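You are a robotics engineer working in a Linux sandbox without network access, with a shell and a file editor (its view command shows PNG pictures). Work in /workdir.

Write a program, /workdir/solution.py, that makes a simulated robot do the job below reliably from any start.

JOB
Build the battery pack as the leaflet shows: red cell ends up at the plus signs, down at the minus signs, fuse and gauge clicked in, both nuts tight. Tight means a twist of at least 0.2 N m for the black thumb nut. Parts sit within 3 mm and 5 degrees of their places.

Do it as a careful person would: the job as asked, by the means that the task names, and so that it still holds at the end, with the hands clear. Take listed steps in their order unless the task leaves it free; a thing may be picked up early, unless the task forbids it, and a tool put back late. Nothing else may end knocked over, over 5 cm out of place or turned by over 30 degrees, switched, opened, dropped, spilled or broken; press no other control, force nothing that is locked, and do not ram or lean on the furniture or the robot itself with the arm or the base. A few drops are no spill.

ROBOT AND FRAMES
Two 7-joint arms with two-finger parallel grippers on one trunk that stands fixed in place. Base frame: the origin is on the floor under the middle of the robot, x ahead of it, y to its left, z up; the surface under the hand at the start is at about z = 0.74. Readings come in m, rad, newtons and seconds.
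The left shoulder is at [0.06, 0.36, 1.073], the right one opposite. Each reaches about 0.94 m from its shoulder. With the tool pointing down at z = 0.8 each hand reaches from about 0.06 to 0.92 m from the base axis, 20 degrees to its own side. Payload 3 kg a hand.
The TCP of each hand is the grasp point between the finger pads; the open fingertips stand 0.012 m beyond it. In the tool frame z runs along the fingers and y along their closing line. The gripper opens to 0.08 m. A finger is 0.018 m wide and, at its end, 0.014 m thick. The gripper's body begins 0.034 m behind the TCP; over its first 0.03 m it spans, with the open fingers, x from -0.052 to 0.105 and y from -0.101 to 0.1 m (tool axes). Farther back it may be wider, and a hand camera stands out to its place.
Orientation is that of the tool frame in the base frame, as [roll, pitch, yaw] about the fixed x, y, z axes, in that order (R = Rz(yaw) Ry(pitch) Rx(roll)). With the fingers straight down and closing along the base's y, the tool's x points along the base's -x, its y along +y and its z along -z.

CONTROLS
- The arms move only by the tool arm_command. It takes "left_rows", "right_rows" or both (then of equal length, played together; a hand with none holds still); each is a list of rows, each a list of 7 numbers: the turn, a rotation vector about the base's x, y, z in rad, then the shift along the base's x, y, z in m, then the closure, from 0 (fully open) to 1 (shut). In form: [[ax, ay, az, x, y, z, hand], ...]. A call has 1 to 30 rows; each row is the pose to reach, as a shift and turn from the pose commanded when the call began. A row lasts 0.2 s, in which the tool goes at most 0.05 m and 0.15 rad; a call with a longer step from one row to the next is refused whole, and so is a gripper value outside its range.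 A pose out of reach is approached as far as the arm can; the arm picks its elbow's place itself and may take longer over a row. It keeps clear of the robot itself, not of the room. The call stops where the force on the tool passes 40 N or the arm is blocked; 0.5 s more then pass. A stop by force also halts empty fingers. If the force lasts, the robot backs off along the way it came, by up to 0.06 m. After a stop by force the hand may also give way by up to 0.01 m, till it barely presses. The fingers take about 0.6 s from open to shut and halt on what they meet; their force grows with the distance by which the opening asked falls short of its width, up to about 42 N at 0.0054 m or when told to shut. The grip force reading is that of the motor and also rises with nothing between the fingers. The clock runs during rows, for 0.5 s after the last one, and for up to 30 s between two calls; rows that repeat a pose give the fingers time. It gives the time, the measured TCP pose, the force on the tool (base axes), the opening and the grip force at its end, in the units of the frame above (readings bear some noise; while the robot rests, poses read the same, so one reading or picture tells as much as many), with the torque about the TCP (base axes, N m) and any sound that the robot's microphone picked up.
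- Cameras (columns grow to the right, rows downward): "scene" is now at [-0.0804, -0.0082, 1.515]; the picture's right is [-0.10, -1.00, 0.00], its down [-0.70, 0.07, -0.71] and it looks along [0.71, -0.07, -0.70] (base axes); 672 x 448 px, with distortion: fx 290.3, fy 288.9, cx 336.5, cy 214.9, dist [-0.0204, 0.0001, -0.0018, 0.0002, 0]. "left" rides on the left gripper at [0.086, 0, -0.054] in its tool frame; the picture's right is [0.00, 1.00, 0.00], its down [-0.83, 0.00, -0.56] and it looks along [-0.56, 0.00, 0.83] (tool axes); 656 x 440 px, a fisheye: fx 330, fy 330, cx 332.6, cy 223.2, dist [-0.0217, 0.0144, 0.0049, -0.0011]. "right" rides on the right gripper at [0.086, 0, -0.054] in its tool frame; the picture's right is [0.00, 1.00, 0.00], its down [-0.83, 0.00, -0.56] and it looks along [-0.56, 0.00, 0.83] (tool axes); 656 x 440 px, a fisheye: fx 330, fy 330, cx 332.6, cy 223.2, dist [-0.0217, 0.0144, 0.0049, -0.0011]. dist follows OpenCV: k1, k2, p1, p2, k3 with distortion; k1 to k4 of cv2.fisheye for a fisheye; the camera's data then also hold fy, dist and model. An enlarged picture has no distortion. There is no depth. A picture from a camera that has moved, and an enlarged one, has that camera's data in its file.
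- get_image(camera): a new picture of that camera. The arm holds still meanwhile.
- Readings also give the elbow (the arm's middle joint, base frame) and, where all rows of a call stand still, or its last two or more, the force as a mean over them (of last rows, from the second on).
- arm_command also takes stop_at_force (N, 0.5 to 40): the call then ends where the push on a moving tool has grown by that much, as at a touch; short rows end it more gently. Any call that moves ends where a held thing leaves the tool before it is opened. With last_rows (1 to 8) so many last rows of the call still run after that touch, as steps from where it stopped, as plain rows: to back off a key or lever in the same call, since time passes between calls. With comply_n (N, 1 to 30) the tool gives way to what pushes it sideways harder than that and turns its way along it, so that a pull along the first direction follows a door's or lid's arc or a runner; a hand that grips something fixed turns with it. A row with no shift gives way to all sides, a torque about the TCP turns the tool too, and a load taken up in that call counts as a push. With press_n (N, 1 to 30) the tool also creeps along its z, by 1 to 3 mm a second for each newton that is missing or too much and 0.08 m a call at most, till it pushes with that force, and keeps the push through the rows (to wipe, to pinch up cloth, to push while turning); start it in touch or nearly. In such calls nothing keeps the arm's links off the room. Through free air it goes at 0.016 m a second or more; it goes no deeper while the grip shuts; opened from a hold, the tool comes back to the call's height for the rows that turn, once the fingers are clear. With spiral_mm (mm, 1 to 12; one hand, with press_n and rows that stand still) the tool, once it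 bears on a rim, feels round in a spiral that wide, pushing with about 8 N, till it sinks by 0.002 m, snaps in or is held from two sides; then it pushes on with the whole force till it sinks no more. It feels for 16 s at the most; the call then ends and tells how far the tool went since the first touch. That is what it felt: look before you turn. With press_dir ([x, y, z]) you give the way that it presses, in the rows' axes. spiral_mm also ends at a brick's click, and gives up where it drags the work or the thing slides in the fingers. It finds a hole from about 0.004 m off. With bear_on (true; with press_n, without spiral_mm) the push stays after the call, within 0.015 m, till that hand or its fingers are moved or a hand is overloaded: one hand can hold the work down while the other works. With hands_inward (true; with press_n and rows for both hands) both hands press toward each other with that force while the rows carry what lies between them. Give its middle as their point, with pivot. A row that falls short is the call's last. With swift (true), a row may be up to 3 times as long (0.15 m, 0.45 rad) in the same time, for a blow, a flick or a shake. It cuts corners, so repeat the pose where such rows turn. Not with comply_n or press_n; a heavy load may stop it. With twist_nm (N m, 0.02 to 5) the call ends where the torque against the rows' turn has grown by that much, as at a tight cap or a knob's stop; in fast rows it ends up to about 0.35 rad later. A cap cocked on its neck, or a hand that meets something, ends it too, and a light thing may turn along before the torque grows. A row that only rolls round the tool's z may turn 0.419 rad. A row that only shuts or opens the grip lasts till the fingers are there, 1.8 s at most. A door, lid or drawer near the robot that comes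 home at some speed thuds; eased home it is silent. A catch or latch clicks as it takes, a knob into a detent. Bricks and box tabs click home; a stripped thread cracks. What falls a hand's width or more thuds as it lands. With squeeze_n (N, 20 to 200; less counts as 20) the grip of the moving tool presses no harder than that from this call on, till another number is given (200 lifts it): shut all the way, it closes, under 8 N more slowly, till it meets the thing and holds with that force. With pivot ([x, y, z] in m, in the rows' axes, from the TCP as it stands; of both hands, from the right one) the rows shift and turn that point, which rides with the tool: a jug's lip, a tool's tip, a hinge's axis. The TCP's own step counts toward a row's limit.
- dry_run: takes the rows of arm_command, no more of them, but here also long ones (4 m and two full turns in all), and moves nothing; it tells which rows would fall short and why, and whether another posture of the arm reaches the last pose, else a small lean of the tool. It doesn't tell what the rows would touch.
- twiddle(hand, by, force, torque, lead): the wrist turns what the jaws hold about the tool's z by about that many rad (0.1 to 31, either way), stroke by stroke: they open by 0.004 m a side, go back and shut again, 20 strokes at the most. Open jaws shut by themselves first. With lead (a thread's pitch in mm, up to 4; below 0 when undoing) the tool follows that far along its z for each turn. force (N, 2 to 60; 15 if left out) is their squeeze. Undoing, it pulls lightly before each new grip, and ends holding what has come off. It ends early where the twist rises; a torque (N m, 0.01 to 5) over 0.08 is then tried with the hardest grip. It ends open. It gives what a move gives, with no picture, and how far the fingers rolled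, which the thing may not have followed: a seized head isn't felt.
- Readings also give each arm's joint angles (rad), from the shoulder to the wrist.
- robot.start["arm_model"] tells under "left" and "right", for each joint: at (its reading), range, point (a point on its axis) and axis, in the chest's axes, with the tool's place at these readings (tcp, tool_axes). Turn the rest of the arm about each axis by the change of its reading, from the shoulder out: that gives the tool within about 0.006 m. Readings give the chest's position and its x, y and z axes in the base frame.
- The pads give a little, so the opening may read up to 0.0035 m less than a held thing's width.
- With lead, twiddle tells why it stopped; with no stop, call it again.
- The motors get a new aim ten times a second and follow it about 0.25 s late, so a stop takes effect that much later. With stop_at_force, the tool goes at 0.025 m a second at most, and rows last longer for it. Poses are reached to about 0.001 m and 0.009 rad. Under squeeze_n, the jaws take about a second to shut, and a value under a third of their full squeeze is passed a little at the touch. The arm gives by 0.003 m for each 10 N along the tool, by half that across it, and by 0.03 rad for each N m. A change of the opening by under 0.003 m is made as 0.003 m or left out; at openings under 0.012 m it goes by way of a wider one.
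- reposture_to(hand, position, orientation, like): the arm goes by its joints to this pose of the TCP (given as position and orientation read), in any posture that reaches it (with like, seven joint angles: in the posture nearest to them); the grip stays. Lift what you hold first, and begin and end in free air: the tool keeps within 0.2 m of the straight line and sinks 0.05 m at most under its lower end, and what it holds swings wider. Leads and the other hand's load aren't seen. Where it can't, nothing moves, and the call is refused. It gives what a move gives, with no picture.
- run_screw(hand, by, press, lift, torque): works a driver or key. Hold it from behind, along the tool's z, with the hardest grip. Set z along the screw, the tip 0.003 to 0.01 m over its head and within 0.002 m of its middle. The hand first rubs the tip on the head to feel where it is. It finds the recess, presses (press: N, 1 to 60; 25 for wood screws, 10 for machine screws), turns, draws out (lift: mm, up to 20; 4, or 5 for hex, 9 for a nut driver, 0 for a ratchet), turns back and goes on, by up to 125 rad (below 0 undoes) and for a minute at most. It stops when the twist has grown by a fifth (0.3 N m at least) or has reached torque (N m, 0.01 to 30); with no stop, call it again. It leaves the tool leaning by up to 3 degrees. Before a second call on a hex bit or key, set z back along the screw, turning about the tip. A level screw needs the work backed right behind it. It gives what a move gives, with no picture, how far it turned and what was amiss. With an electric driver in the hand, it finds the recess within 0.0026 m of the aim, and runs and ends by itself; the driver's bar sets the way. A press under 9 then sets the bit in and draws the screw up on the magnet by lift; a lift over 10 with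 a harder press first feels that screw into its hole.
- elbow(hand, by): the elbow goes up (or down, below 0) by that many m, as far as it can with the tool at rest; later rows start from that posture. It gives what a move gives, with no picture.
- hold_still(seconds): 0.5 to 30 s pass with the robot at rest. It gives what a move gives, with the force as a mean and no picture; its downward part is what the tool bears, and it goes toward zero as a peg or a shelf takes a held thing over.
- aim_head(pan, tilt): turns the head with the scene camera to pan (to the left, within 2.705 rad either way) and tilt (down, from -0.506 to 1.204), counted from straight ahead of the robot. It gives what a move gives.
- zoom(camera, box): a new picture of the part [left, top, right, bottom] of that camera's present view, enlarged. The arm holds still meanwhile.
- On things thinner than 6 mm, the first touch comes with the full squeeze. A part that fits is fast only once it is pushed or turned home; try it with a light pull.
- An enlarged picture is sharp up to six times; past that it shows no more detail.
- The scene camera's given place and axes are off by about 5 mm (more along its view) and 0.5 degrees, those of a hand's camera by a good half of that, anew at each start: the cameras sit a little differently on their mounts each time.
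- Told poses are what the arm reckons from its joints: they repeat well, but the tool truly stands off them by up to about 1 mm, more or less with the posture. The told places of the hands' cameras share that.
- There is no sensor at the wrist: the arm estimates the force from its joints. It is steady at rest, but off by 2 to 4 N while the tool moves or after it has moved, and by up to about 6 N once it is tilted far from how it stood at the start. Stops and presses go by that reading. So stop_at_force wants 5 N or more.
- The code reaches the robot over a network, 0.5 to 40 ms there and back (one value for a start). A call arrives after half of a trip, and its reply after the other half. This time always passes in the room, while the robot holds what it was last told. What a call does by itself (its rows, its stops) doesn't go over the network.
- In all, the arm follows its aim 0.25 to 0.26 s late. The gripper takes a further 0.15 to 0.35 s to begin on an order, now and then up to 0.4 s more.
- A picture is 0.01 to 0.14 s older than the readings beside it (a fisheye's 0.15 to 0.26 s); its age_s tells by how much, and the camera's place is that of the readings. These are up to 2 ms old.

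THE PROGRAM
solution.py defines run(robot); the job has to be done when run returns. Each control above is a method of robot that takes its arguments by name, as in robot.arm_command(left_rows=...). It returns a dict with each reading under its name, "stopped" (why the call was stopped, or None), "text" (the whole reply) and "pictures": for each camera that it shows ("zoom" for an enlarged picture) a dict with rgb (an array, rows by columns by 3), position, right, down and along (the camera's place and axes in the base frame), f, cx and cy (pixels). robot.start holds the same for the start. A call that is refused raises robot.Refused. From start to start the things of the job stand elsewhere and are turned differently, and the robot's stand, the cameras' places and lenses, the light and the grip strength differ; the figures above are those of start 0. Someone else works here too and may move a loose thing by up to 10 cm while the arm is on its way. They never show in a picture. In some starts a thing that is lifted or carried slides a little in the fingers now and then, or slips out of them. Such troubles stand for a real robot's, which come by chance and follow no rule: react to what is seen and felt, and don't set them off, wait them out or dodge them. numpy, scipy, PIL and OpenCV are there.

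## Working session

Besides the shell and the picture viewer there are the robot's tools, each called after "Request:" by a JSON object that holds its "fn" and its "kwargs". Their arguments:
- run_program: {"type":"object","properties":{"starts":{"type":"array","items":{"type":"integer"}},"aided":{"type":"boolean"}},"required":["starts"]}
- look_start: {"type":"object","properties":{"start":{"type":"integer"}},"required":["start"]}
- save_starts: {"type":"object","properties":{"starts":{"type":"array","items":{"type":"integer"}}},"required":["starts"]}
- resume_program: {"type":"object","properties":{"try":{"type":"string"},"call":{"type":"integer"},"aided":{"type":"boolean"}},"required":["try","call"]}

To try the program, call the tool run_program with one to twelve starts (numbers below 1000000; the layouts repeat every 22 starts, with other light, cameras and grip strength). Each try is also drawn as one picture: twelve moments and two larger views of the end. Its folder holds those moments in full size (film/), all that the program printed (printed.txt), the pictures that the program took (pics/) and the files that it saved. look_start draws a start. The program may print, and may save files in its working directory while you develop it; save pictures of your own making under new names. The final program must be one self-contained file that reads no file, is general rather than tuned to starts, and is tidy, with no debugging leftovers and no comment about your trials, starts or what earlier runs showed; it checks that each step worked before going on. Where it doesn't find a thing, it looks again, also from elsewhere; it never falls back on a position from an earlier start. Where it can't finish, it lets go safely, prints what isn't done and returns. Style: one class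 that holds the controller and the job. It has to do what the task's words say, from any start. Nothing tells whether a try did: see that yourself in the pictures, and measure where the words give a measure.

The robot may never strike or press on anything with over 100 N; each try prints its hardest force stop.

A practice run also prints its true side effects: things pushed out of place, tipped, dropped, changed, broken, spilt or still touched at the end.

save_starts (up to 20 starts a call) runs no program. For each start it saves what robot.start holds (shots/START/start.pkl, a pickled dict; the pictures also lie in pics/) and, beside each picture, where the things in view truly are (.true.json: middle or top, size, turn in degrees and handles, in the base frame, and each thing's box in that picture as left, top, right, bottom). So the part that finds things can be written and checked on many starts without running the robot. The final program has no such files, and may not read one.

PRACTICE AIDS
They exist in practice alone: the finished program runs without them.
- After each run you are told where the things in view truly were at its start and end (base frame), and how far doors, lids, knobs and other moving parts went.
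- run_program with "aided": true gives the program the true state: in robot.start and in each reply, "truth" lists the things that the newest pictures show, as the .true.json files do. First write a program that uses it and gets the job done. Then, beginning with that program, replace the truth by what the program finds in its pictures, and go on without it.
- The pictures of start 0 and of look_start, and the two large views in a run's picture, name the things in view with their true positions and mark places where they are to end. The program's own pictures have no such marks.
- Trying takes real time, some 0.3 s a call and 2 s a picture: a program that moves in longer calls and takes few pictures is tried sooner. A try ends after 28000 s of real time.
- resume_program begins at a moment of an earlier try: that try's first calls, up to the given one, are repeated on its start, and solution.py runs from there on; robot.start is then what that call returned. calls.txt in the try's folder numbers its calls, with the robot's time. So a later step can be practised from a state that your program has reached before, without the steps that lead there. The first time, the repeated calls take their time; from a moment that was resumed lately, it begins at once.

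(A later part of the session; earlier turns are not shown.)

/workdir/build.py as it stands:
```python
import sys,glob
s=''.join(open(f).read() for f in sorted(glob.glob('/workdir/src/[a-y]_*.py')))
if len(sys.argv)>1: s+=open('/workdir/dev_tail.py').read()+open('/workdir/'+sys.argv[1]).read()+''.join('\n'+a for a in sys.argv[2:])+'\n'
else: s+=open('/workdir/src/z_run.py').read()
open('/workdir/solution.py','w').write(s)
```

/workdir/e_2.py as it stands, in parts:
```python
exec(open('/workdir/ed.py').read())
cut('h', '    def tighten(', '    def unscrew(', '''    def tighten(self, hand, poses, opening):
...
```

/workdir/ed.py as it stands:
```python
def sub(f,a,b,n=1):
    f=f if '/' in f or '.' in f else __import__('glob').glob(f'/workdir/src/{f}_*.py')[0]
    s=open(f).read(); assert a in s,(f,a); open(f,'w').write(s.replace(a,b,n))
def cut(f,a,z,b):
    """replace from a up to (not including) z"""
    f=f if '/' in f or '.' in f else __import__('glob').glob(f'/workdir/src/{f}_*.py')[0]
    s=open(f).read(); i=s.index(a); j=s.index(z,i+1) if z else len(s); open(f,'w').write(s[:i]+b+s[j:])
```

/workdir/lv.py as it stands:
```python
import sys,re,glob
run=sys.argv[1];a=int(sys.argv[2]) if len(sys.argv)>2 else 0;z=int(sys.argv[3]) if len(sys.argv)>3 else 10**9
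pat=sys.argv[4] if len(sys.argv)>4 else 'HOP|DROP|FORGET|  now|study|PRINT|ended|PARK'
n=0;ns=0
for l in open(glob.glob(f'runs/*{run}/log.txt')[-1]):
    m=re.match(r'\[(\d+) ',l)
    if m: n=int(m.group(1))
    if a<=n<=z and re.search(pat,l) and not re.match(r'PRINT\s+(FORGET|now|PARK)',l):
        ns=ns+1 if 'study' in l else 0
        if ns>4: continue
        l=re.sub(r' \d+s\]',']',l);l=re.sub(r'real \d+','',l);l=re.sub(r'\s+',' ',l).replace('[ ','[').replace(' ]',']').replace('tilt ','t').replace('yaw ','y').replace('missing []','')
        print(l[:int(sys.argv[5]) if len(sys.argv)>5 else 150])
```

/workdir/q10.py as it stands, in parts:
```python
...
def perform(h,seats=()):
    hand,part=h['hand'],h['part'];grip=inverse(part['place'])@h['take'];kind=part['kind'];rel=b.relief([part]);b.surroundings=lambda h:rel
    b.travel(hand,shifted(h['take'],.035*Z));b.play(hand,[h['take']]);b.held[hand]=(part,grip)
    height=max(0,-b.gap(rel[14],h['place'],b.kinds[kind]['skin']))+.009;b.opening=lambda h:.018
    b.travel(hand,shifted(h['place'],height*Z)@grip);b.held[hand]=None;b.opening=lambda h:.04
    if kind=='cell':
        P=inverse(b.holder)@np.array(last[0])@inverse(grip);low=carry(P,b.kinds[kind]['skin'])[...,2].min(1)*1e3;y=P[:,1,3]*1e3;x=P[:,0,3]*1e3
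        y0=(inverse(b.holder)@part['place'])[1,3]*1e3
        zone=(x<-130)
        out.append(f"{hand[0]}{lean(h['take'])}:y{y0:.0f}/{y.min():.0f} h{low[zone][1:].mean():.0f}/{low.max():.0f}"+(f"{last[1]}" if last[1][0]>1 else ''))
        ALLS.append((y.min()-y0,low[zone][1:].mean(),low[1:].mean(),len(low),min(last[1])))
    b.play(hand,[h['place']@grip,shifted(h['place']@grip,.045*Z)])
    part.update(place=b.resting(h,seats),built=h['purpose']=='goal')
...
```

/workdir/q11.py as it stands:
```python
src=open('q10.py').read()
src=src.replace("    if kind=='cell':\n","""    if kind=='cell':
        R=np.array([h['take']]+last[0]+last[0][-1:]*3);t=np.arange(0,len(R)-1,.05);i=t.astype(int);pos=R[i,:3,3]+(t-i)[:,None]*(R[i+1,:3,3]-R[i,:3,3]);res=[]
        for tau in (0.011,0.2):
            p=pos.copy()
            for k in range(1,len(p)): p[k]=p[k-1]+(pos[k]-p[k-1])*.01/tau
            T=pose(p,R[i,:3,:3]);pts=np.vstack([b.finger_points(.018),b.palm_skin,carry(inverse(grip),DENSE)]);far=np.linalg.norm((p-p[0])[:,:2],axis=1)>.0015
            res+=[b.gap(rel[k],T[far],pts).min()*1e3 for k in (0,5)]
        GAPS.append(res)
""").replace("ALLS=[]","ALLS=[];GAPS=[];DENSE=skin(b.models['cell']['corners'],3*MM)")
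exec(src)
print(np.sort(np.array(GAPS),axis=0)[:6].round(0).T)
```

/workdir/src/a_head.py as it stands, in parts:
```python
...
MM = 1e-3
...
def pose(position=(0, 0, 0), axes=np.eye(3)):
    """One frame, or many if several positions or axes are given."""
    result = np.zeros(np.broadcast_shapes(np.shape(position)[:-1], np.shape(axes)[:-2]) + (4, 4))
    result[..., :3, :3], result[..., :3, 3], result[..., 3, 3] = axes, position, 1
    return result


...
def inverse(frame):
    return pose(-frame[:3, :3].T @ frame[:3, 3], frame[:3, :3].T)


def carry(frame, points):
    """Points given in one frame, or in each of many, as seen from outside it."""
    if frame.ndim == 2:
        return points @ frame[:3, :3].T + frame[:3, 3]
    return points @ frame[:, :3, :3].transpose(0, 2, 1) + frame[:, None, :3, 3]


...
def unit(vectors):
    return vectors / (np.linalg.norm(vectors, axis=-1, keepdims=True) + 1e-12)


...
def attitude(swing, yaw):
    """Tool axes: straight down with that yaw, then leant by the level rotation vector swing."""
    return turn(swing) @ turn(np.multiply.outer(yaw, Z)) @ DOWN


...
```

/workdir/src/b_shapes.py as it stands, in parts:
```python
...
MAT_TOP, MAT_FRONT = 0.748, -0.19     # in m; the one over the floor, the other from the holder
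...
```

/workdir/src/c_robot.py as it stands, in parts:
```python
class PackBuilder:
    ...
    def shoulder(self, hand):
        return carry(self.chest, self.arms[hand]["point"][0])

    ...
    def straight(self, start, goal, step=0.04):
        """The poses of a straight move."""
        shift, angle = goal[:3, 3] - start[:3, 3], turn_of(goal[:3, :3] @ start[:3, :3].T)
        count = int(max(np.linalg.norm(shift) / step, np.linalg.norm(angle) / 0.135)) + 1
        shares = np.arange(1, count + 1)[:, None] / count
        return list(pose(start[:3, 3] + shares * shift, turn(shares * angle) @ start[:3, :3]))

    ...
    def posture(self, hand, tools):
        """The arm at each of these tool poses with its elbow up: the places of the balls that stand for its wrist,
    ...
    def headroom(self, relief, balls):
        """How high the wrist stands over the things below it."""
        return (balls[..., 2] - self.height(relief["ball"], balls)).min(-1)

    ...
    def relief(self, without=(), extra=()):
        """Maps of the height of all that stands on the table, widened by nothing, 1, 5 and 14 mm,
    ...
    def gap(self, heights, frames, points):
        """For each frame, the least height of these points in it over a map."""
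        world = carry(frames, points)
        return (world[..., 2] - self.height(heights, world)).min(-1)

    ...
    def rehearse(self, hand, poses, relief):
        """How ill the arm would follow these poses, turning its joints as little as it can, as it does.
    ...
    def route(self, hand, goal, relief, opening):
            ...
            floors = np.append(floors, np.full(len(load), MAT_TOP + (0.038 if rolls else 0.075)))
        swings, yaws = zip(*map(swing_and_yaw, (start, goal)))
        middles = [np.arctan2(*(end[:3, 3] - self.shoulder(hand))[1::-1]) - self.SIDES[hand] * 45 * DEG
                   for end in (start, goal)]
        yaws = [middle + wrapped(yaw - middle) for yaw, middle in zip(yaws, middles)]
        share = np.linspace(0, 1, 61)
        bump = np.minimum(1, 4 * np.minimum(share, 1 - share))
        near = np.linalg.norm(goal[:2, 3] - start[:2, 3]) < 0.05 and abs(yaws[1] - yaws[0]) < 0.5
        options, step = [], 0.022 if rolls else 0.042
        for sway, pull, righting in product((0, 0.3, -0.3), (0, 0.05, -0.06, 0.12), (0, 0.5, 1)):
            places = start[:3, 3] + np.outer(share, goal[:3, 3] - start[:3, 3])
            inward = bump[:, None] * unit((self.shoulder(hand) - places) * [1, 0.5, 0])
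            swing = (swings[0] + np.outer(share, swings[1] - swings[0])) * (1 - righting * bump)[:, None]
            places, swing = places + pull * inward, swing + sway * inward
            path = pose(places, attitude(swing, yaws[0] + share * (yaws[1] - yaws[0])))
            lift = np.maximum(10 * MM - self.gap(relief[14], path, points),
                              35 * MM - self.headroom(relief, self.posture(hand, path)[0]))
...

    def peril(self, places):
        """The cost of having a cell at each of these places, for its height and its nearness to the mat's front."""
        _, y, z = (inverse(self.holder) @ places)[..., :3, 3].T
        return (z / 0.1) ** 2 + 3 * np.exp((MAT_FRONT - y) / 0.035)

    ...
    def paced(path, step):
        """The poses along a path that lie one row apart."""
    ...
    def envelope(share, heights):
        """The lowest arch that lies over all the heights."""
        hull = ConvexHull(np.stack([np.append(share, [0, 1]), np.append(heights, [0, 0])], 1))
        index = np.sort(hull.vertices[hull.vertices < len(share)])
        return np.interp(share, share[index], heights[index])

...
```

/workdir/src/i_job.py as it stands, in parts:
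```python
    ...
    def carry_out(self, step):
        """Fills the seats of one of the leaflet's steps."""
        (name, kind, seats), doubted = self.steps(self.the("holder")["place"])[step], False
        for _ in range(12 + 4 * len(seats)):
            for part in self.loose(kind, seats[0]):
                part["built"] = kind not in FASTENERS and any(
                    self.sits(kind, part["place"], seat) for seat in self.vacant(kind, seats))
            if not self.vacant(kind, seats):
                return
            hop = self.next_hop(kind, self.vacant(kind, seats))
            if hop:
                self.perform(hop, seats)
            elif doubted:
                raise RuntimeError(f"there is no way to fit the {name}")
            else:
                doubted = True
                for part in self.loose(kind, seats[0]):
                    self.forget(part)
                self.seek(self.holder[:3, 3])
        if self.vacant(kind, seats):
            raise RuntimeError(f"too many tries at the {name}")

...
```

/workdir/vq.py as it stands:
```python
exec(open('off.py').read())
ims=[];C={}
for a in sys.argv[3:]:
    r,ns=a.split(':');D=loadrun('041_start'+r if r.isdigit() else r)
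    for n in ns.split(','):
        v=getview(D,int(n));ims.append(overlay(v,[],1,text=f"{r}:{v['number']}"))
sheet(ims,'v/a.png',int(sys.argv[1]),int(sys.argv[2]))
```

View /workdir/runs/069_start138/film.png

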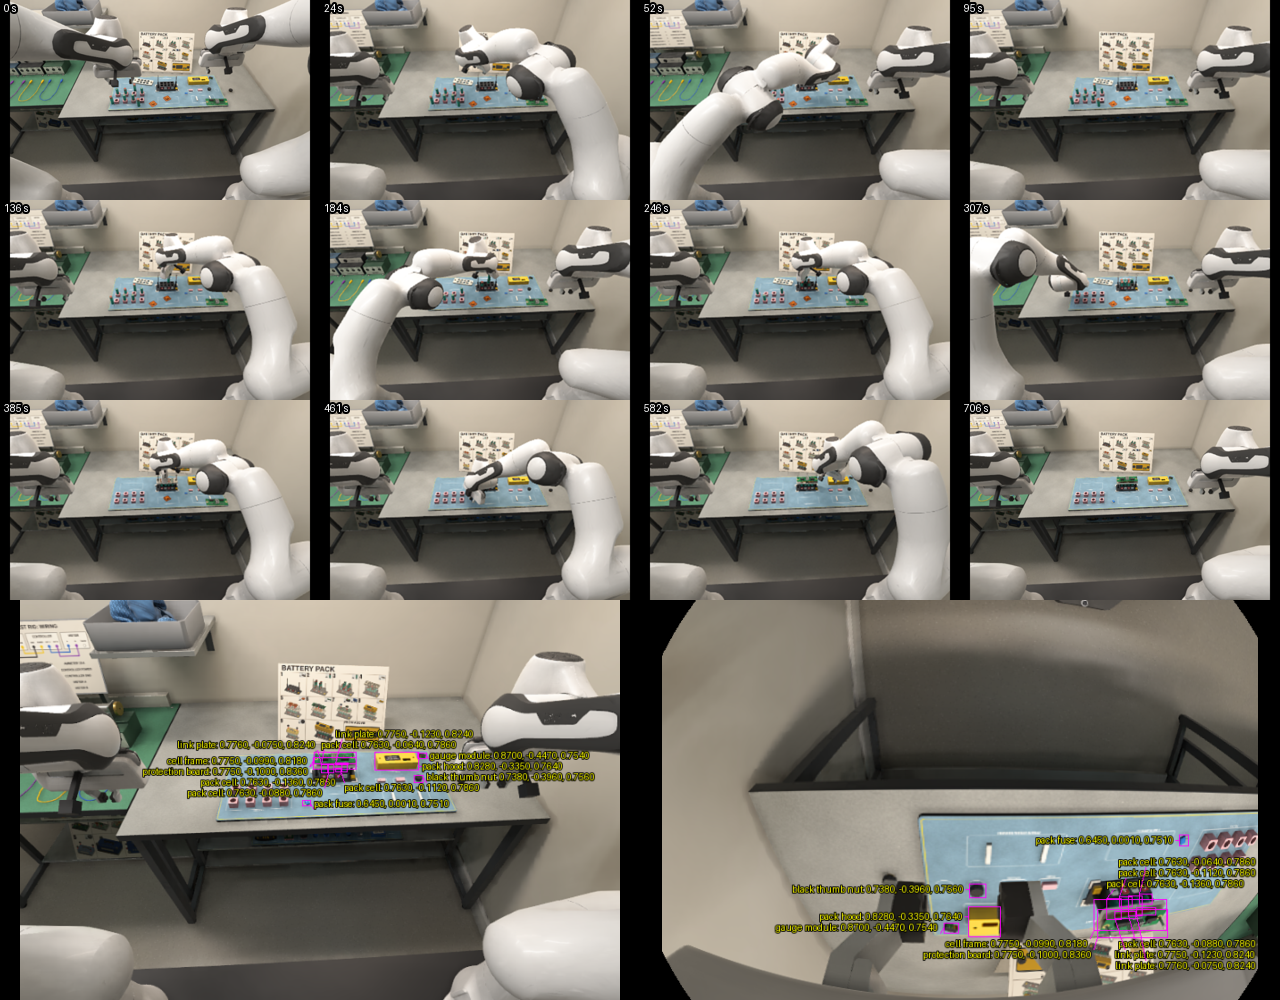

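```bash
cd /workdir; sed -n 150,347p src/e_survey.py; python lv.py 069_start138 280 311 '' 200 | grep -v " fit " | head -30
```

```text
                guesses.append(place)
                if kind in LOPSIDED:
                    guesses.append(place @ spun(180))
                scores[np.linalg.norm(spots - place[:3, 3], axis=1) < 0.6 * width] = 0
        return [guess for guess in guesses
                if abs(self.pixels(view, guess[:3, 3]) / mask.shape[::-1] - 0.5).max() < 0.55]

    def stain(self, kind, view, but=None):
        """The pixels of a part's colour that no known thing of a like colour accounts for."""
        facts = self.kinds[kind]
        alike = [(model, place) for model, place in self.around(view["pose"][:3, 3], but, 0.6) + [self.leaflet]
                 if any(model is self.models[name] for name in facts["like"])]
        known = cv2.dilate(self.footprint(view, view["screens"] + alike), np.ones((7, 7)))
        return self.tinted(view, facts["colours"][0]) * (1 - known)

    def blot(self, kind, view):
        """The place over which a picture shows most of a part's stain; None if there is too little."""
        facts, spots = self.kinds[kind], self.field(view, 3 * MM)
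        spots[:, 2] = self.height(self.relief()[5], spots) + 0.008
        width = girth(self.models[kind]["extent"] / MM) * view["f"] / (view["pose"][2, 3] - MAT_TOP)
        dense = cv2.blur(self.stain(kind, view), (int(width) + 1,) * 2)
        shares = ndimage.map_coordinates(dense, self.pixels(view, spots).T[::-1], order=0)
        scores = (shares + 2 * spots[:, 2]) * (shares > 0.4) * (spots[:, 2] < MAT_TOP + 0.15)
        return pose(spots[scores.argmax()] - facts["middle"]) if scores.any() else None

    def tumbles(self, kind, point, views, but=None):
        """Places near a point at which these pictures may show a part that has fallen and lies any way round."""
        facts, heights, random = self.kinds[kind], self.relief([but])[0], np.random.default_rng(0)
        points = facts["skin"][random.permutation(len(facts["skin"]))[:60]] - facts["middle"]
        stains = []
        for view in views:
            pixel = view["f"] * MM / np.linalg.norm(point - view["pose"][:3, 3])
            stain = self.stain(kind, view, but)
            stains.append(sum(cv2.GaussianBlur(stain, (0, 0), blur * pixel) for blur in (1.5, 5)) / 2)
        reach = facts["radius"] + 0.02
        places = pose(point + random.uniform(-reach, reach, (6000, 3)), Rotation.random(6000, random).as_matrix())
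        places[::2, :3, :3] = (spun(random.uniform(0, 360, 3000)) @ FACES[random.integers(6, size=3000)])[:, :3, :3]
        for scatter in (1, 0.6, 0.4, 0.25, 0.15, 0.1):
            places[:, 2, 3] -= self.gap(heights, places, points) * np.where(scatter > 0.5, 1, 0.5)
            world = carry(places, 0.85 * points)
            scores = np.mean([ndimage.map_coordinates(stain, self.pixels(view, world).T[::-1], order=0)
                              for stain, view in zip(stains, views)], (0, 1)) - 2 * places[:, 2, 3]
            best = places[np.argsort(-scores)[:60]]
            places = np.repeat(best, 30, 0)
            places = pose(places[:, :3, 3] + random.normal(0, scatter * reach / 5, (1800, 3)),
                          turn(random.normal(0, scatter * 0.3, (1800, 3))) @ places[:, :3, :3])
            places[::30] = best
        halves = [pose(), *pose(axes=turn(np.pi * np.eye(3)))]
        return [place @ half @ pose(-facts["middle"]) for place in best[[0, 20]] for half in halves]

    def settled(self, kind, place):
        """The place of a part that seems to lie flat on the mat or the table, set exactly so."""
        facts, corners = self.kinds[kind], self.models[kind]["extent"]
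        floor = self.height(self.ground, carry(place, facts["skin"])).max()
        if kind == "cell" and abs(place[2, 2]) < 0.99:
            place = place @ spun(np.arctan2(place[2, 1], place[2, 0]) / DEG)
        up = np.round(place[2, :3])
        level = nudged(place, np.append(0 * X, np.cross(place[:3, :3] @ unit(up), Z)), pose(self.middle(kind, place)))
        level = shifted(level, (floor - carry(level, corners)[:, 2].min()) * Z)
        return level if abs(carry(level, corners) - carry(place, corners))[:, 2].max() < 2.5 * MM else place

    def examine(self, kind, place, views, but=None, reach=4, coloured=True, freely=False):
        """Fits a part that is at rest to the pictures; returns its place and how well it matches."""
        model, facts = self.models[kind], self.kinds[kind]
        others = self.around(place[:3, 3], but)
        rise, tilt = (3, 6) if freely or facts["radius"] > 0.05 or len(views) > 1 else (0.05, 0.05)
        yaw = 0.01 if kind == "cell" and abs(place[2, 2]) > 0.9 else 8
        place, share = self.fit(model, place, views, others, (6, 6, rise, tilt, tilt, yaw), reach,
                                finest=0.6 if kind == "nut" else 0.3)
        top = carry(place, model["extent"])[:, 2].max()
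        taller = [(other, where) for other, where in others if carry(where, other["extent"])[:, 2].max() > top]
        inside = [self.footprint(view, [(model, place)]) * (1 - self.footprint(view, taller + view["screens"]))
                  for view in views]
        fill = min(sum((self.tinted(view, colour) * mask).sum() for view, mask in zip(views, inside)) / colour[2]
                   for colour in facts["colours"]) / (1 + sum(mask.sum() for mask in inside))
        seen = max(self.outline(model, place, view, others)["seen"] for view in views)
        if seen < 0.3 or kind == "cell" and not self.right_way_round(place, views[0]):
            return place, 0.0
        return place, share * min(1, fill if coloured else 1) * min(1, 0.5 + 0.7 * seen)

    def right_way_round(self, place, view):
        """Whether the end of a cell that faces the camera is red just if it should be."""
        end = np.sign(carry(inverse(place), view["pose"][:3, 3])[2])
        colours = self.colour_at(view, carry(place, circle(11.4, 32.2 * end) * MM))
        return abs(place[2, 2]) < 0.9 or (np.median(colours @ MIXES[RED]) > 0.25) == (end > 0)

    @staticmethod
    def clearance(model, place, points):
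        """How far these points stay off a model; below zero if some lie inside it."""
        local = carry(inverse(place), points)
        return min((local @ planes[:, :3].T + planes[:, 3]).max(1).min() for planes in model["planes"])

    def plausible(self, kind, place, but=None):
        """Whether a part could lie here: borne by something, inside nothing, and not printed on the leaflet."""
        points = carry(place, np.vstack([self.kinds[kind]["skin"], self.kinds[kind]["middle"]]))
        things = self.around(place[:3, 3], but)
        borne = min([self.gap(self.floor, pose(), points)] + [self.clearance(*item, points) for item in things])
        return (borne < 8 * MM
                and all(self.clearance(model, where, points) > -3 * MM
                        for model, where in things + [self.leaflet] if model is not self.models["foam"])
                and all(np.linalg.norm((part["place"] - place)[:3, 3]) > 0.015
                        for part in self.parts if part["kind"] == kind and part is not but))

    def missing(self):
        """The kinds of which not all parts have been found."""
        return [kind for kind, facts in self.kinds.items()
                if sum(part["kind"] == kind for part in self.parts) < facts["count"]]

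    def middle(self, kind, place):
        return carry(place, self.kinds[kind]["middle"])

    def look(self, point, radius, distance, sight):
        """A picture of a point by the hand on its side, or else by the other."""
        for hand in sorted(self.SIDES, key=lambda hand: -self.SIDES[hand] * point[1]):
            view = None if self.held[hand] else self.look_from(hand, point, radius, distance, sight)
            if view:
                return view
        return None

    def study(self, kind, place, but=None):
        """Looks closely from two sides; returns how the part lies there and how well that matches."""
        facts, middle = self.kinds[kind], self.middle(kind, place)
        views = [self.look(middle, facts["radius"] + 0.02, 0.2, (0.45, side, -1)) for side in (0.55, -0.55)]
        views = [view for view in views if view]
        if not views:
            return place, 0.0
        guesses = [place] + [guess for view in views for guess in self.guesses(kind, view, but)]
        guesses = [guess for guess in guesses if self.plausible(kind, guess, but)]
        best = max([(place, 0.0)] + [self.examine(kind, guess, views, but) for guess in guesses],
                   key=lambda finding: finding[1])
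        if best[1] < 0.55:
            guesses = [guess for view in views if kind in SOCKETS for guess in self.guesses(kind, view, but, FACES)]
            fallen = [self.examine(kind, guess, views, but) for guess in guesses]
            fallen += [self.examine(kind, guess, views, but, 6) for guess in self.tumbles(kind, middle, views, but)]
            best = max([best] + [(where, 0.9 * match) for where, match in fallen], key=lambda finding: finding[1])
        for count, change in enumerate(np.random.default_rng(0).normal(0, spreads((2, 2, 2, 8, 8, 8)), (60, 6))):
            if 0.18 + count / 400 < best[1] < 0.65:
                guess = nudged(best[0], change, pose(self.middle(kind, best[0])))
                best = max(best, self.examine(kind, guess, views, but), key=lambda finding: finding[1])
        if kind == "gauge":
            body = best[0] @ pose(6.5 * MM * Z)
            guesses = [nudged(best[0], np.append(0 * X, X * roll * DEG), body) @ half
                       for roll in (0, 90, 180, 270) for half in spun([0, 180])]
            best = max([best] + [self.examine(kind, guess, views, but, 2) for guess in guesses],
                       key=lambda finding: finding[1])
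        return best

    def scan(self, views):
        """Adds the missing parts that these pictures show; small and doubtful ones get a closer look."""
        findings = {kind: [] for kind in self.missing()}
        for kind, found in findings.items():
            for view in sorted(views, key=lambda view: -self.tinted(view, self.kinds[kind]["colours"][0]).sum()):
                if kind in self.missing():
                    reach = 6 if self.kinds[kind]["radius"] > 0.05 else 3
                    found += [self.examine(kind, guess, [view], reach=reach) for guess in self.guesses(kind, view)]
                    found.sort(key=lambda finding: -finding[1])
                    self.admit(kind, found, 0.8)
            self.admit(kind, found, 0.57)
        for kind, found in findings.items():
            tried = []
            for place, match in found:
                middle = self.middle(kind, place)
                if match > 0.2 and len(tried) < 3 and kind in self.missing() and self.plausible(kind, place) \
                        and all(np.linalg.norm(middle - other) > 0.02 for other in tried):
                    tried.append(middle)
                    self.admit(kind, [self.study(kind, place)], 0.45, studied=True)

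    def admit(self, kind, findings, least, studied=False):
        """Takes the findings (place, match) that match better than least for parts; plugs only once studied."""
        for place, match in findings if studied or kind not in ("fuse", "gauge") else []:
            if match > least and kind in self.missing() and self.plausible(kind, place):
                self.parts.append(dict(kind=kind, place=self.settled(kind, place), built=False, failed=[]))

    def survey(self):
        """Finds the holder, calibrates both hand cameras on it, and finds the leaflet and all loose parts."""
        self.find_holder()
        views = []
        for hand, columns in (("right", (120, 380)), ("left", (-100, -310))):
            self.calibrate(hand)
            for column, y in ((0, 80), (1, 80), (1, -95), (0, -95)):
                views.append(self.look_from(hand, self.spot(columns[column], y, 10)[:3, 3], 0.18, 0.32, (0.3, 0, -1)))
        self.find_leaflet([view for view in views[::4] if view])
        self.scan([view for view in views if view])
        self.seek(self.holder[:3, 3])

    def seek(self, point):
        """Looks for what is missing from ever other places, beginning over this point."""
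        stations = [self.spot(x, y)[:3, 3] for x in range(-420, 500, 180) for y in (110, -30, -170)]
        stations.sort(key=lambda station: np.linalg.norm(station - point))
        looks = [(point, (0.3, side, -1)) for side in (0, 0.6, -0.6)]
        for point, sight in looks + [(station, (0.1, side, -1)) for side in (0, 0.5) for station in stations]:
            view = self.missing() and self.look(point, 0.15, 0.28, sight)
            if view:
                self.scan([view])
                for kind in self.missing():
                    place = self.blot(kind, view)
                    if place is not None:
                        self.admit(kind, [self.study(kind, place)], 0.45, studied=True)
[280] ended [153.2 -29.8 0.5] t89.5 y1.5 
[280] FORGET fuse [153.2 -29.8 0.5] t89.5 y1.5 
[286] study fuse [156.7 -32.5 5.7] t74.6 y-174.4 0.37 
[290] study fuse [155.5 -27.8 8.4] t56.8 y-176.3 0.77 
[290] now fuse [155.5 -27.8 8.4] t56.8 y-176.3  
[290] STATE 290 
[290] HOP fuse right stage rough cost 19.62 lean 40 54 from [155.5 -27.8 8.4] t56.8 y-176.3 
[290] route right True [1.3, 1.3, 1.2, 1.4, 1.3, 1.1, 1.4, 1.3, 1.2, 1.6, 1.2, 1.0] 
[293] elbow right 0.53 [0.3 0.8 -0.2 2. -0.2 -0.3 -2.8] tool moved 0.52 
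[297] lower short 0.21 xy [0.4 0.] F [0. -2.1 1.8] 
[298] lower short -0.49 xy [0.4 0.2] F [-0.2 -2.5 1.4] 
[299] jaws 0.00 -> 18.30 
[299] route right True [2.1, 1.7, 1.2, 2.2, 1.8, 1.2, 2.1, 1.5, 1.2, 2.3, 2.0, 1.2, 2.1, 2.1, 1.6, 2.1, 2.1, 1.7, 2.0, 2.0, 1.5, 2.1, 2.2, 1.7, 2.1, 1.1, 0.8] 
[301] elbow right 0.96 [1. 1.1 -0.4 1.4 -0.6 1.1 -0.9] tool moved 0.46 
[303] grip fuse v 303 best 0.92 n 1 moved [0. -0.5 0.3] [0.5 -3.8 0.9] 
[305] stoptext stopped in row 8 (right hand): the force on the tool changed by as much as was asked; the commanded pose now lies on the row's line, as far along as the tool got 
[305] lower STOP short 4.90 xy [-0.1 0.3] F [0.7 -2.4 2.7] 
[306] jaws 27.38 -> 27.30 
[308] locate v 308 0.71 [-103.2 -131.2 5.8] t66.5 y119.9 off 1.76 
[308] ended [-103.2 -131.2 5.8] t66.5 y119.9 
[308] STATE 308 
[308] HOP fuse right stage cost 12.42 lean 7 30 from [-103.2 -131.2 5.8] t66.5 y119.9 
[310] ended [-104.6 -132.1 1.8] t56.7 y120.6 
[311] STATE 311 end 
PRINT sim 706 calls 311 room (0.067, 298) offset [0.3 -0.6 0.2] 
```

```bash
cd /workdir; python vq.py 3 400 069_start138:251,253,255,257,259,264; cat src/d_vision.py | sed -n 95,155p
```

```text
            def offsets(values):
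                sights = scene(values)
                return np.concatenate([((self.pixels(sights[k][2], carry(sights[k][1], lines[k]["point"]))
                                         - lines[k]["pixel"]) * lines[k]["normal"]).sum(1) for k in used])

            origin = numbers
            slopes = np.stack([offsets(origin + 1e-5 * axis) / 1e-5 for axis in np.eye(len(spread))], 1)
            rows = np.arange(len(found))
            for tightness in (1.2, 1.0, 0.8, 0.6, 0.5):
                limit = np.maximum(1.6, tightness * reach * scale)
                misses = np.clip(found - (slopes @ (numbers - origin))[:, None], -1e3, 1e3)
                votes = trust * np.maximum(0, 1 - (misses / limit[:, None]) ** 2) ** 2
                choice = votes.argmax(1)
                miss, vote = misses[rows, choice], votes[rows, choice]
                weighted = slopes.T * (vote * weight / (0.6 * limit) ** 2)
                numbers = numbers + np.linalg.solve(weighted @ slopes + np.diag(1 / np.square(spread)),
                                                    weighted @ miss - numbers / np.square(spread))
            votes = trust * np.maximum(0, 1 - (misses / np.maximum(limit, 0.35 * MM * scale)[:, None]) ** 2) ** 2
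            share = votes.max(1) @ weight / weight.sum()
        return numbers, share

    def fit(self, model, place, views, others=(), spread=(8, 8, 2, 3, 3, 10), reach=3, about=None, finest=0.3):
        """Refines a model's place from pictures; spread is in mm and degrees, reach in mm.

        Returns the place with the share of the model's edges that was found."""
        reaches = [r * MM for r in (6, 4, 3, 2, 1.4, 1, 0.6, 0.4, 0.3) if finest <= r <= reach]
        change, share = self.adjust(
            lambda values: [(model, nudged(place, values, about), view, others) for view in views],
            spreads(spread), reaches)
        return nudged(place, change, about), share

    def search(self, model, rest, view, spots, yaws, blur, others=()):
        """Scores a model at each spot by the picture's edges; returns the scores and the best place at each."""
        scale = view["f"] / np.linalg.norm(spots.mean(0) - view["pose"][:3, 3])
        sigma = max(0.8, blur * scale)
        smooth = cv2.GaussianBlur(view["log"], (0, 0), sigma)
        slopes = np.stack([cv2.Sobel(smooth, cv2.CV_32F, *axis) for axis in ((1, 0), (0, 1))], 2) * sigma / 8
        size = np.array(smooth.shape[1::-1])
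        scores, places = np.zeros(len(spots)), pose(spots)
        tiles = np.unique((spots[:, :2] - spots[:, :2].min(0)) // 0.07, axis=0, return_inverse=True)[1].ravel()
        for tile in range(tiles.max() + 1):
            index = np.flatnonzero(tiles == tile)
            middle = spots[index].mean(0)
            for turned in spun(yaws) @ rest:
                line = self.outline(model, shifted(turned, middle), view, others, 2 * blur)
                if line["weight"].sum() < 6:
                    continue
                total = np.cumsum(line["weight"])
                some = np.searchsorted(total, np.linspace(0, total[-1], 91)[:-1] + 1e-6)
                pixel = self.pixels(view, spots[index, None] + carry(turned, line["point"][some]))
                column, row = np.clip(pixel + 0.5, 0, size - 1).astype(int).transpose(2, 0, 1)
                fall = -np.einsum("snkc,nk->snc", slopes[row, column], line["normal"][some])
                strength = np.where(line["mix"][some] == ANY, 0.4 * np.linalg.norm(fall, axis=2),
                                    np.einsum("snc,nc->sn", fall, MIXES[line["mix"][some]]))
                score = np.tanh(strength / 0.12).mean(1)
                better = score > scores[index]
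                scores[index[better]] = score[better]
                places[index[better], :3, :3] = turned[:3, :3]
        return scores, places
```

View /workdir/v/a.png

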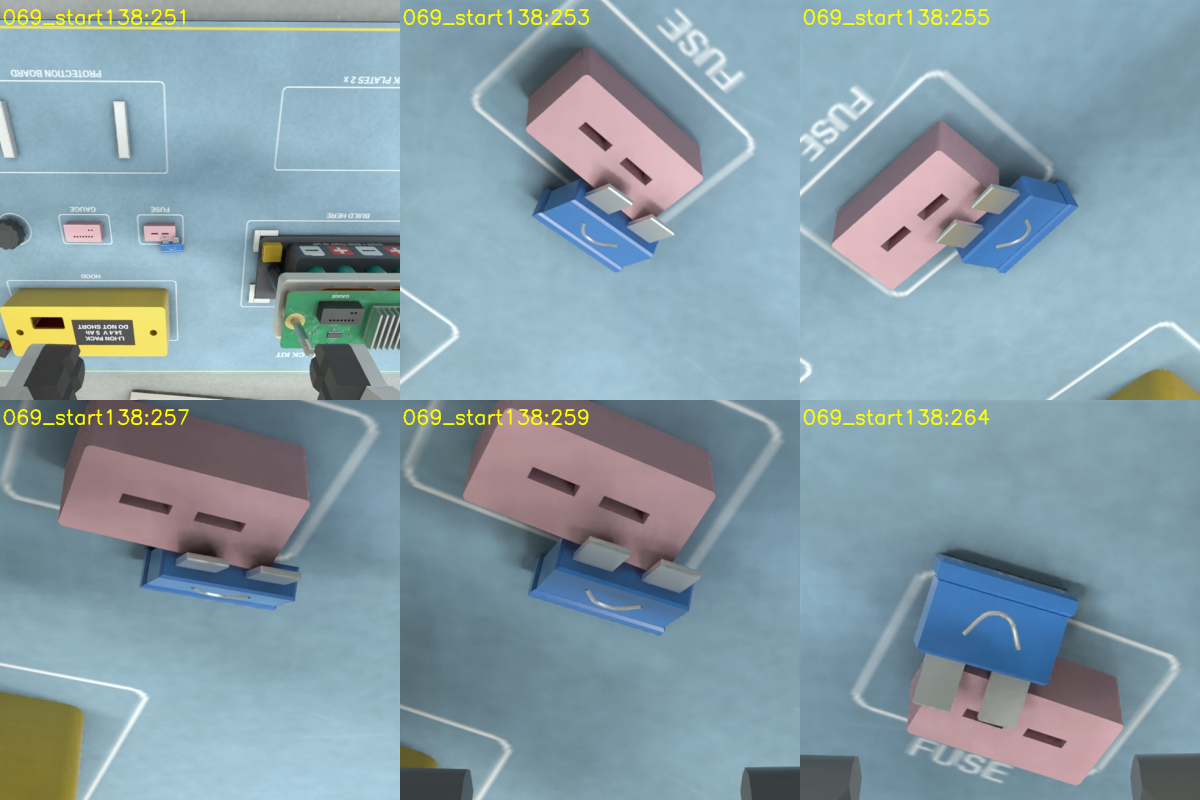

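```bash
cd /workdir; python - <<'E'
exec(open('/workdir/ed.py').read())
sub('i','''            if hop:
                self.perform(hop, seats)
            elif doubted:
                raise RuntimeError(f"there is no way to fit the {name}")
            else:
                doubted = True
''','''            if hop:
                self.perform(hop, seats)
                doubted = False
            elif doubted:
                raise RuntimeError(f"there is no way to fit the {name}")
            else:
                doubted = True
''')
sub('i','range(12 + 4 * len(seats))','range(24 + 4 * len(seats))')
cut('c','        options, step = []','    def peril','''        pulls, step = (0, 0.05, -0.06, 0.12) + (-0.03, -0.1) * rolls, 0.022 if rolls else 0.042
        least, best = np.inf, None
        for sway, pull, righting in product((0, 0.3, -0.3), pulls, (0, 0.5, 1)):
            places = start[:3, 3] + np.outer(share, goal[:3, 3] - start[:3, 3])
            inward = bump[:, None] * unit((self.shoulder(hand) - places) * [1, 0.5, 0])
            swing = (swings[0] + np.outer(share, swings[1] - swings[0])) * (1 - righting * bump)[:, None]
            places, swing = places + pull * inward, swing + sway * inward
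            path = pose(places, attitude(swing, yaws[0] + share * (yaws[1] - yaws[0])))
            lift = np.maximum(10 * MM - self.gap(relief[14], path, points),
                              35 * MM - self.headroom(relief, self.posture(hand, path)[0]))
            if not near:
                lift = np.maximum(lift, (floors - carry(path, points)[..., 2]).max(1))
            heights = places[:, 2] + np.maximum(lift, 0)
            path[:, 2, 3] = self.envelope(share, heights)
            cost = 0.3 * abs(sway) + abs(pull) + 0.05 * righting
            if rolls:
                ramps = heights - 0.7 * np.linalg.norm(places[:, None, :2] - places[:, :2], axis=2)
                path[:, 2, 3] = np.minimum(path[:, 2, 3], ramps.max(1))
                cost += self.peril(path @ inverse(grip)).mean()
            if path[:, 2, 3].max() < max(start[2, 3], goal[2, 3], 0.97) + 0.03 and (cost + 1 < least or not rolls):
                up = self.straight(start, path[0], step) + [path[0]] if path[0, 2, 3] > start[2, 3] + MM else []
                down = [path[-1]] + self.straight(path[-1], goal) if path[-1, 2, 3] > goal[2, 3] + MM else []
                poses = up + self.paced(path, step) + down
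                ill = self.rehearse(hand, poses, relief)
                if ill <= 1 and not rolls:
                    return poses
                if ill < 2 and cost + max(ill, 1) < least:
                    least, best = cost + max(ill, 1), poses
        return best

''')
sub('c','3 * np.exp((MAT_FRONT - y) / 0.035)','3 * np.exp((MAT_FRONT - y) / 0.07)')
E
awk 'length>120' src/*.py
python - <<'E'
s=open('/workdir/q10.py').read()
s=s.replace("""y{y0:.0f}/{y.min():.0f} h""","""y{y0:.0f}/{y[3:9].mean():.0f} h""")
open('/workdir/q10.py','w').write(s)
E
export OMP_NUM_THREADS=1; (python -W ignore q11.py 0 1 2 3 4 5 6 7 8 9 10 > /tmp/a.txt 2>&1 &) ; python -W ignore q11.py 11 12 13 14 15 16 17 18 19 20 21 > /tmp/b.txt 2>&1; sleep 12; tail -n 5 /tmp/a.txt; cat /tmp/b.txt
```

```text
n 91 toward edge 11 mean h zone 42.39881920683018 mean h 55.802527880246735 rows 20.21978021978022 ill>1 0
[[ 9.  9.  9.  9.  9.  9.]
 [ 5.  7.  7.  8.  8.  8.]
 [ 3.  3.  4.  5.  6.  6.]
 [-5. -3. -2.  0.  2.  3.]]
11 [0.78 0.05] l0:y-63/-14 h39/82 l7:y-63/-9 h38/80 l7:y-180/-140 hnan/77 l7:y-175/-112 h46/81 l0:y-63/-14 h44/127 l0:y-125/-65 h39/83 l7:y-125/-96 h38/81 l7:y-63/-81 h38/81 11
12 [0.68 0.  ] r0:y-88/-35 h48/70 l0:y-164/-106 h50/80 l7:y-63/4 h38/48 l7:y-63/2 h40/127 r0:y-63/-2 h41/80 l0:y-125/-60 h38/81 l7:y-125/-64 h38/81 l7:y-63/-6 h38/81 12
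13 [ 0.73 -0.1 ] r0:y-63/-7 h41/49 r0:y-161/-99 h38/80 l7:y-38/-68 h59/81 r14:y-119/-80 h57/127 r0:y-125/-60 h41/123 r0:y-125/-95 h55/83 r7:y-63/-2 h38/81 l14:y-63/-10 h38/81 12
14 [0.72 0.05] l0:y-149/-105 h38/48 l0:y-63/-1 h38/80 l7:y-63/8 h38/48 l7:y-179/-116 h49/127 l0:y-63/3 h38/80 l0:y-63/-1 h39/81 l7:y-125/-60 h40/83 l7:y-125/-61 h38/81 13
15 [0.72 0.05] r0:y-163/-114 h38/48 l0:y-161/-106 h62/80 l7:y-63/2 h38/78 l7:y-28/37 h39/127 l0:y-63/2 h38/80 l0:y-63/-1 h39/81 l7:y-125/-60 h40/83 l7:y-126/-62 h38/81 13
16 [ 0.67 -0.05] r0:y-168/-118 h38/48 l0:y-64/-4 h38/80 l7:y-88/-40 h51/74 l7:y-145/-90 h53/127 r0:y-126/-95 h53/82 l0:y-126/-63 h38/81 r7:y-62/-2 h38/81 l7:y-63/-9 h38/81 13
17 [0.77 0.05] l0:y-177/-122 h58/82 l7:y-63/-9 h38/80 l7:y-63/-10 h47/127 l7:y-106/-74 hnan/99 l0:y-64/-15 h44/127 l0:y-126/-65 h39/82 l7:y-125/-96 h38/81 l7:y-62/-80 h38/81 12
18 [ 0.77 -0.05] r0:y-99/-55 hnan/48 l14:y-64/-85 h54/80 l22:y13/54 h39/80 l7:y-168/-111 h43/127 r7:y-125/-92 h38/80 r14:y-63/-78 h38/81 l14:y-125/-99 h38/81 l22:y-63/-17 h38/82 11
19 [ 0.82 -0.1 ] r7:y-199/-172 h36/48 r14:y-160/-98 hnan/77 r22:y-62/-81 h59/80 r38:y-62/-20 h51/127[1.3] r7:y-124/-91 h37/80 r14:y-61/-77 h38/81 r22:y-124/-100 h37/81 l0:y-62/-33 h37/38 r7:y-125/-84 h38/81 13
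20 [0.73 0.  ] l0:y-63/-2 h38/48 l0:y-125/-69 h50/80 l7:y-125/-70 h56/74 l7:y-37/26 h40/127 l0:y-125/-67 h55/80 l0:y-63/-6 h38/83 l7:y-125/-65 h38/81 l7:y-63/-17 h38/81 13
21 [0.67 0.05] l0:y-160/-108 h38/59 l0:y17/54 h38/80 l7:y-63/6 h38/48 l7:y-99/-60 h51/127 l0:y-63/2 h38/80 l0:y-64/-2 h39/81 l7:y-125/-61 h40/83 l7:y-126/-62 h38/81 13
n 89 toward edge 9 mean h zone 41.99789739594551 mean h 54.466612986023925 rows 21.02247191011236 ill>1 1
[[9. 9. 9. 9. 9. 9.]
 [7. 7. 9. 9. 9. 9.]
 [5. 6. 6. 8. 8. 8.]
 [3. 3. 3. 4. 4. 4.]]
```

```bash
cd /workdir; grep -n "40" runs/069_start135/log.txt | grep -i "reply\|stoptext" | cut -c1-250; python lv.py 069_start135 215 240 '' 200 | grep -v "    fit" | head -30;  python lv.py 069_start143 236 250 '' 200 | head -30
```

```text
204:[268 532s]   reply: the force on the tool passed its limit at 40 N (the readings are from after the stop) {}
205:[268 532s]   stoptext stopped in row 6 (right hand): the force on the tool passed its limit at 40 N (the readings are from after the stop); the commanded pose is now the measured one
[215] lower short -0.09 xy [0.1 -0.2] F [-0.9 -0.7 -0.6] 
[216] jaws 26.00 -> 26.20 
[218] locate v 218 0.93 [-23.3 -0.2 71.1] t0.3 y179.9 off 0.81 
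[218] ended [-23.3 -0.2 71.1] t0.3 y179.9 built 
[218] STATE 218 
[218] HOP board right goal cost 0.22 lean 4 0 from [303.3 -130.2 3.8] t3.7 y170.8 
[221] fit board v 221 0.81 moved [0.2 2.1 2.5] [1.4 0.5 0.4] 
[221] fit board v 221 0.61 moved [-0. -0.2 -0.1] [0.1 0. 0.] 
[223] lower short -0.21 xy [-0.1 -0.1] F [-0.6 -2.5 -1.5] 
[224] lower short 0.09 xy [-0. -0.1] F [0. -0.7 -0.8] 
[225] jaws 0.00 -> 29.20 
[228] grip board v 228 best 0.87 n 1 moved [-0.1 -0.3 4.1] [-0.1 -0.3 0.2] 
[228] fit holder v 228 0.81 moved [0.6 -0.4 -0.7] [0. -0. 0.1] 
[230] stoptext stopped in row 19 (right hand): the force on the tool changed by as much as was asked; the commanded pose now lies on the row's line, as far along as the tool got 
[230] lower STOP short 0.70 xy [0. -0.2] F [-1.6 -0.4 -0.2] 
[231] jaws 38.00 -> 38.10 
[233] locate v 233 0.85 [0.5 0.3 80.5] t0.2 y0.3 off 0.59 
[233] ended [0.5 0.3 80.5] t0.2 y0.3 built 
[233] FORGET fuse [190.9 -72.8 0.3] t89.1 y100.7 
[239] study fuse [189.6 -74. 2.4] t89.7 y100.6 0.71 
[239] now fuse [189.6 -74. 2.7] t90.0 y100.6  
[239] STATE 239 
[239] HOP fuse left stage rough cost 13.06 lean 22 22 from [189.6 -74. 2.7] t90.0 y100.6 
[239] fit fuse v 239 0.77 moved [-0.1 0.5 -0.] [0. -0. 0.8] 
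[241] lower short -0.31 xy [-0.3 -0.6] F [0.1 2. 0.] 
[242] lower short 1.19 xy [-0.2 -0.6] F [1.1 0.9 2.5] 
[244] jaws 0.00 -> 17.60 
[246] grip fuse v 246 best 0.83 n 1 moved [-2.1 0.2 1.6] [0.2 7. -0.3] 
PRINT the fuse has turned too far in the fingers 
[247] PARK 
[249] stoptext stopped in row 19 (left hand): the force on the tool changed by as much as was asked; the commanded pose now lies on the row's line, as far along as the tool got 
[249] lower STOP short 16.69 xy [0.1 0.3] F [0. -0.5 0.9] 
[250] jaws 25.60 -> 25.60 
```

```bash
cd /workdir; python lv.py 069_start135 240 285 '' 200 | grep -v "    fit" | head -40; python vq.py 3 330 069_start135:264,266,272
```

```text
[241] elbow right 0.77 [0.3 -0.6 -0.4 2.7 -0.3 1. 0.1] tool moved 0.66 
[245] fit fuse v 245 0.95 moved [-0.2 -0.9 -0.] [-0. -0. -0.2] 
[247] lower short -0.67 xy [0. 0.2] F [2.4 -0.3 1.] 
[248] lower short 1.93 xy [0.2 -0.1] F [2.4 0.9 5.] 
[250] jaws 0.00 -> 21.10 
[253] elbow left 0.70 [1. 0.8 -0.3 1.6 0.2 1.1 -0.2] tool moved 0.54 
[255] grip fuse v 255 best 0.79 n 1 moved [-0.5 -1.1 0.3] [7.6 -6.5 -1.6] 
[257] stoptext stopped in row 9 (left hand): the force on the tool changed by as much as was asked; the commanded pose now lies on the row's line, as far along as the tool got 
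[257] lower STOP short 4.81 xy [-0.3 -0.4] F [1.7 0.9 0.8] 
[258] jaws 29.50 -> 29.20 
[260] locate v 260 0.92 [-87.9 -140.1 1.8] t88.6 y-86.0 off 2.27 
[260] ended [-87.9 -140.1 2.7] t90.0 y-86.0 
[260] STATE 260 
[260] HOP fuse right stage cost 10.26 lean 0 0 from [-87.9 -140.1 2.7] t90.0 y-86.0 
[260] route left True [1.0, 1.0, 1.0] 
[262] elbow left 0.73 [0.3 -0.6 -0.4 2.7 -0.3 1. 0.] tool moved 0.15 
[265] fit fuse v 265 0.90 moved [0.2 0.1 -0.] [-0. 0. -0.3] 
[267] lower short 0.58 xy [0.5 0.5] F [-1.7 -0.8 -1.] 
[268] reply: the force on the tool passed its limit at 40 N (the readings are from after the stop) {} 
[268] stoptext stopped in row 6 (right hand): the force on the tool passed its limit at 40 N (the readings are from after the stop); the commanded pose is now the measured one 
[268] lower STOP short 0.68 xy [0.4 -0.2] F [0.8 -2.6 0.2] 
[270] jaws 0.00 -> 18.00 
[272] grip fuse v 272 best 0.69 n 15 moved [-1.9 -0.1 -0.8] [-3.6 -0.4 1.1] 
[274] stoptext stopped in row 8 (right hand): the force on the tool changed by as much as was asked; the commanded pose now lies on the row's line, as far along as the tool got 
[274] lower STOP short 5.24 xy [0.1 -0.4] F [-0.2 -2. -0.4] 
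[275] jaws 26.60 -> 26.90 
[277] locate v 277 0.96 [-89. -139.7 1.7] t89.9 y-118.8 off 1.44 
[277] ended [-89. -139.7 2.7] t90.0 y-118.8 
[277] STATE 277 
[277] HOP fuse left nest cost 6.75 lean 50 37 from [-89. -139.7 2.7] t90.0 y-118.8 
[279] elbow right 0.50 [0.1 -0.5 -0.3 2.7 -0.2 1. -0.] tool moved 0.42 
[282] fit fuse v 282 0.93 moved [-0.5 -0. -0.] [0. -0. 0.2] 
[284] lower short -0.28 xy [0.1 -0.4] F [2.2 1.5 1.8] 
[285] stoptext stopped in row 6 (left hand): the force on the tool changed by as much as was asked; the commanded pose now lies on the row's line, as far along as the tool got 
[285] lower STOP short 2.32 xy [0.3 -0.3] F [3.1 0.8 3.1] 
```

View /workdir/v/a.png

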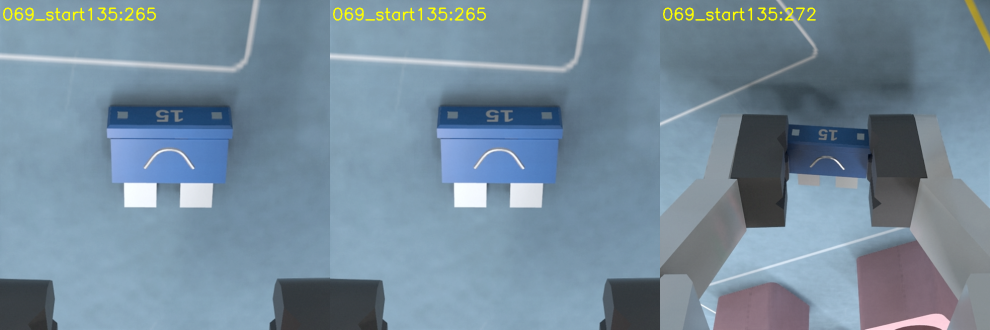

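```bash
cd /workdir; cp -r src bak/src_070; python build.py; cp solution.py final_070.py; grep -n "def route" -A22 solution.py; awk 'length>120' solution.py; tail -8 solution.py; python -c "import ast;ast.parse(open('solution.py').read())"
```

```text
693:    def route(self, hand, goal, relief, opening):
694-        """Poses that lead up, over all that is in the way and down to the goal; None if none do.
695-
696-        A cell would roll away if it fell, so it is carried as low, and as far from the table's edge, as may be."""
697-        start, points = self.aim[hand], np.vstack([self.finger_points(opening), self.palm_skin])
698-        floors, rolls = np.full(len(points), MAT_TOP + 0.075), False
699-        if self.held[hand]:
700-            part, grip = self.held[hand]
701-            load, rolls = carry(inverse(grip), self.kinds[part["kind"]]["skin"]), part["kind"] == "cell"
702-            points = np.vstack([points, load])
703-            floors = np.append(floors, np.full(len(load), MAT_TOP + (0.038 if rolls else 0.075)))
704-        swings, yaws = zip(*map(swing_and_yaw, (start, goal)))
705-        middles = [np.arctan2(*(end[:3, 3] - self.shoulder(hand))[1::-1]) - self.SIDES[hand] * 45 * DEG
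706-                   for end in (start, goal)]
707-        yaws = [middle + wrapped(yaw - middle) for yaw, middle in zip(yaws, middles)]
708-        share = np.linspace(0, 1, 61)
709-        bump = np.minimum(1, 4 * np.minimum(share, 1 - share))
710-        near = np.linalg.norm(goal[:2, 3] - start[:2, 3]) < 0.05 and abs(yaws[1] - yaws[0]) < 0.5
711-        pulls, step = (0, 0.05, -0.06, 0.12) + (-0.03, -0.1) * rolls, 0.022 if rolls else 0.042
712-        least, best = np.inf, None
713-        for sway, pull, righting in product((0, 0.3, -0.3), pulls, (0, 0.5, 1)):
714-            places = start[:3, 3] + np.outer(share, goal[:3, 3] - start[:3, 3])
715-            inward = bump[:, None] * unit((self.shoulder(hand) - places) * [1, 0.5, 0])
                    self.hold_on(hand)
                self.retire(hand)
            except (RuntimeError, self.robot.Refused) as trouble:
                print(f"The {hand} hand could not be cleared: {trouble}.")


def run(robot):
    PackBuilder(robot).build()
```

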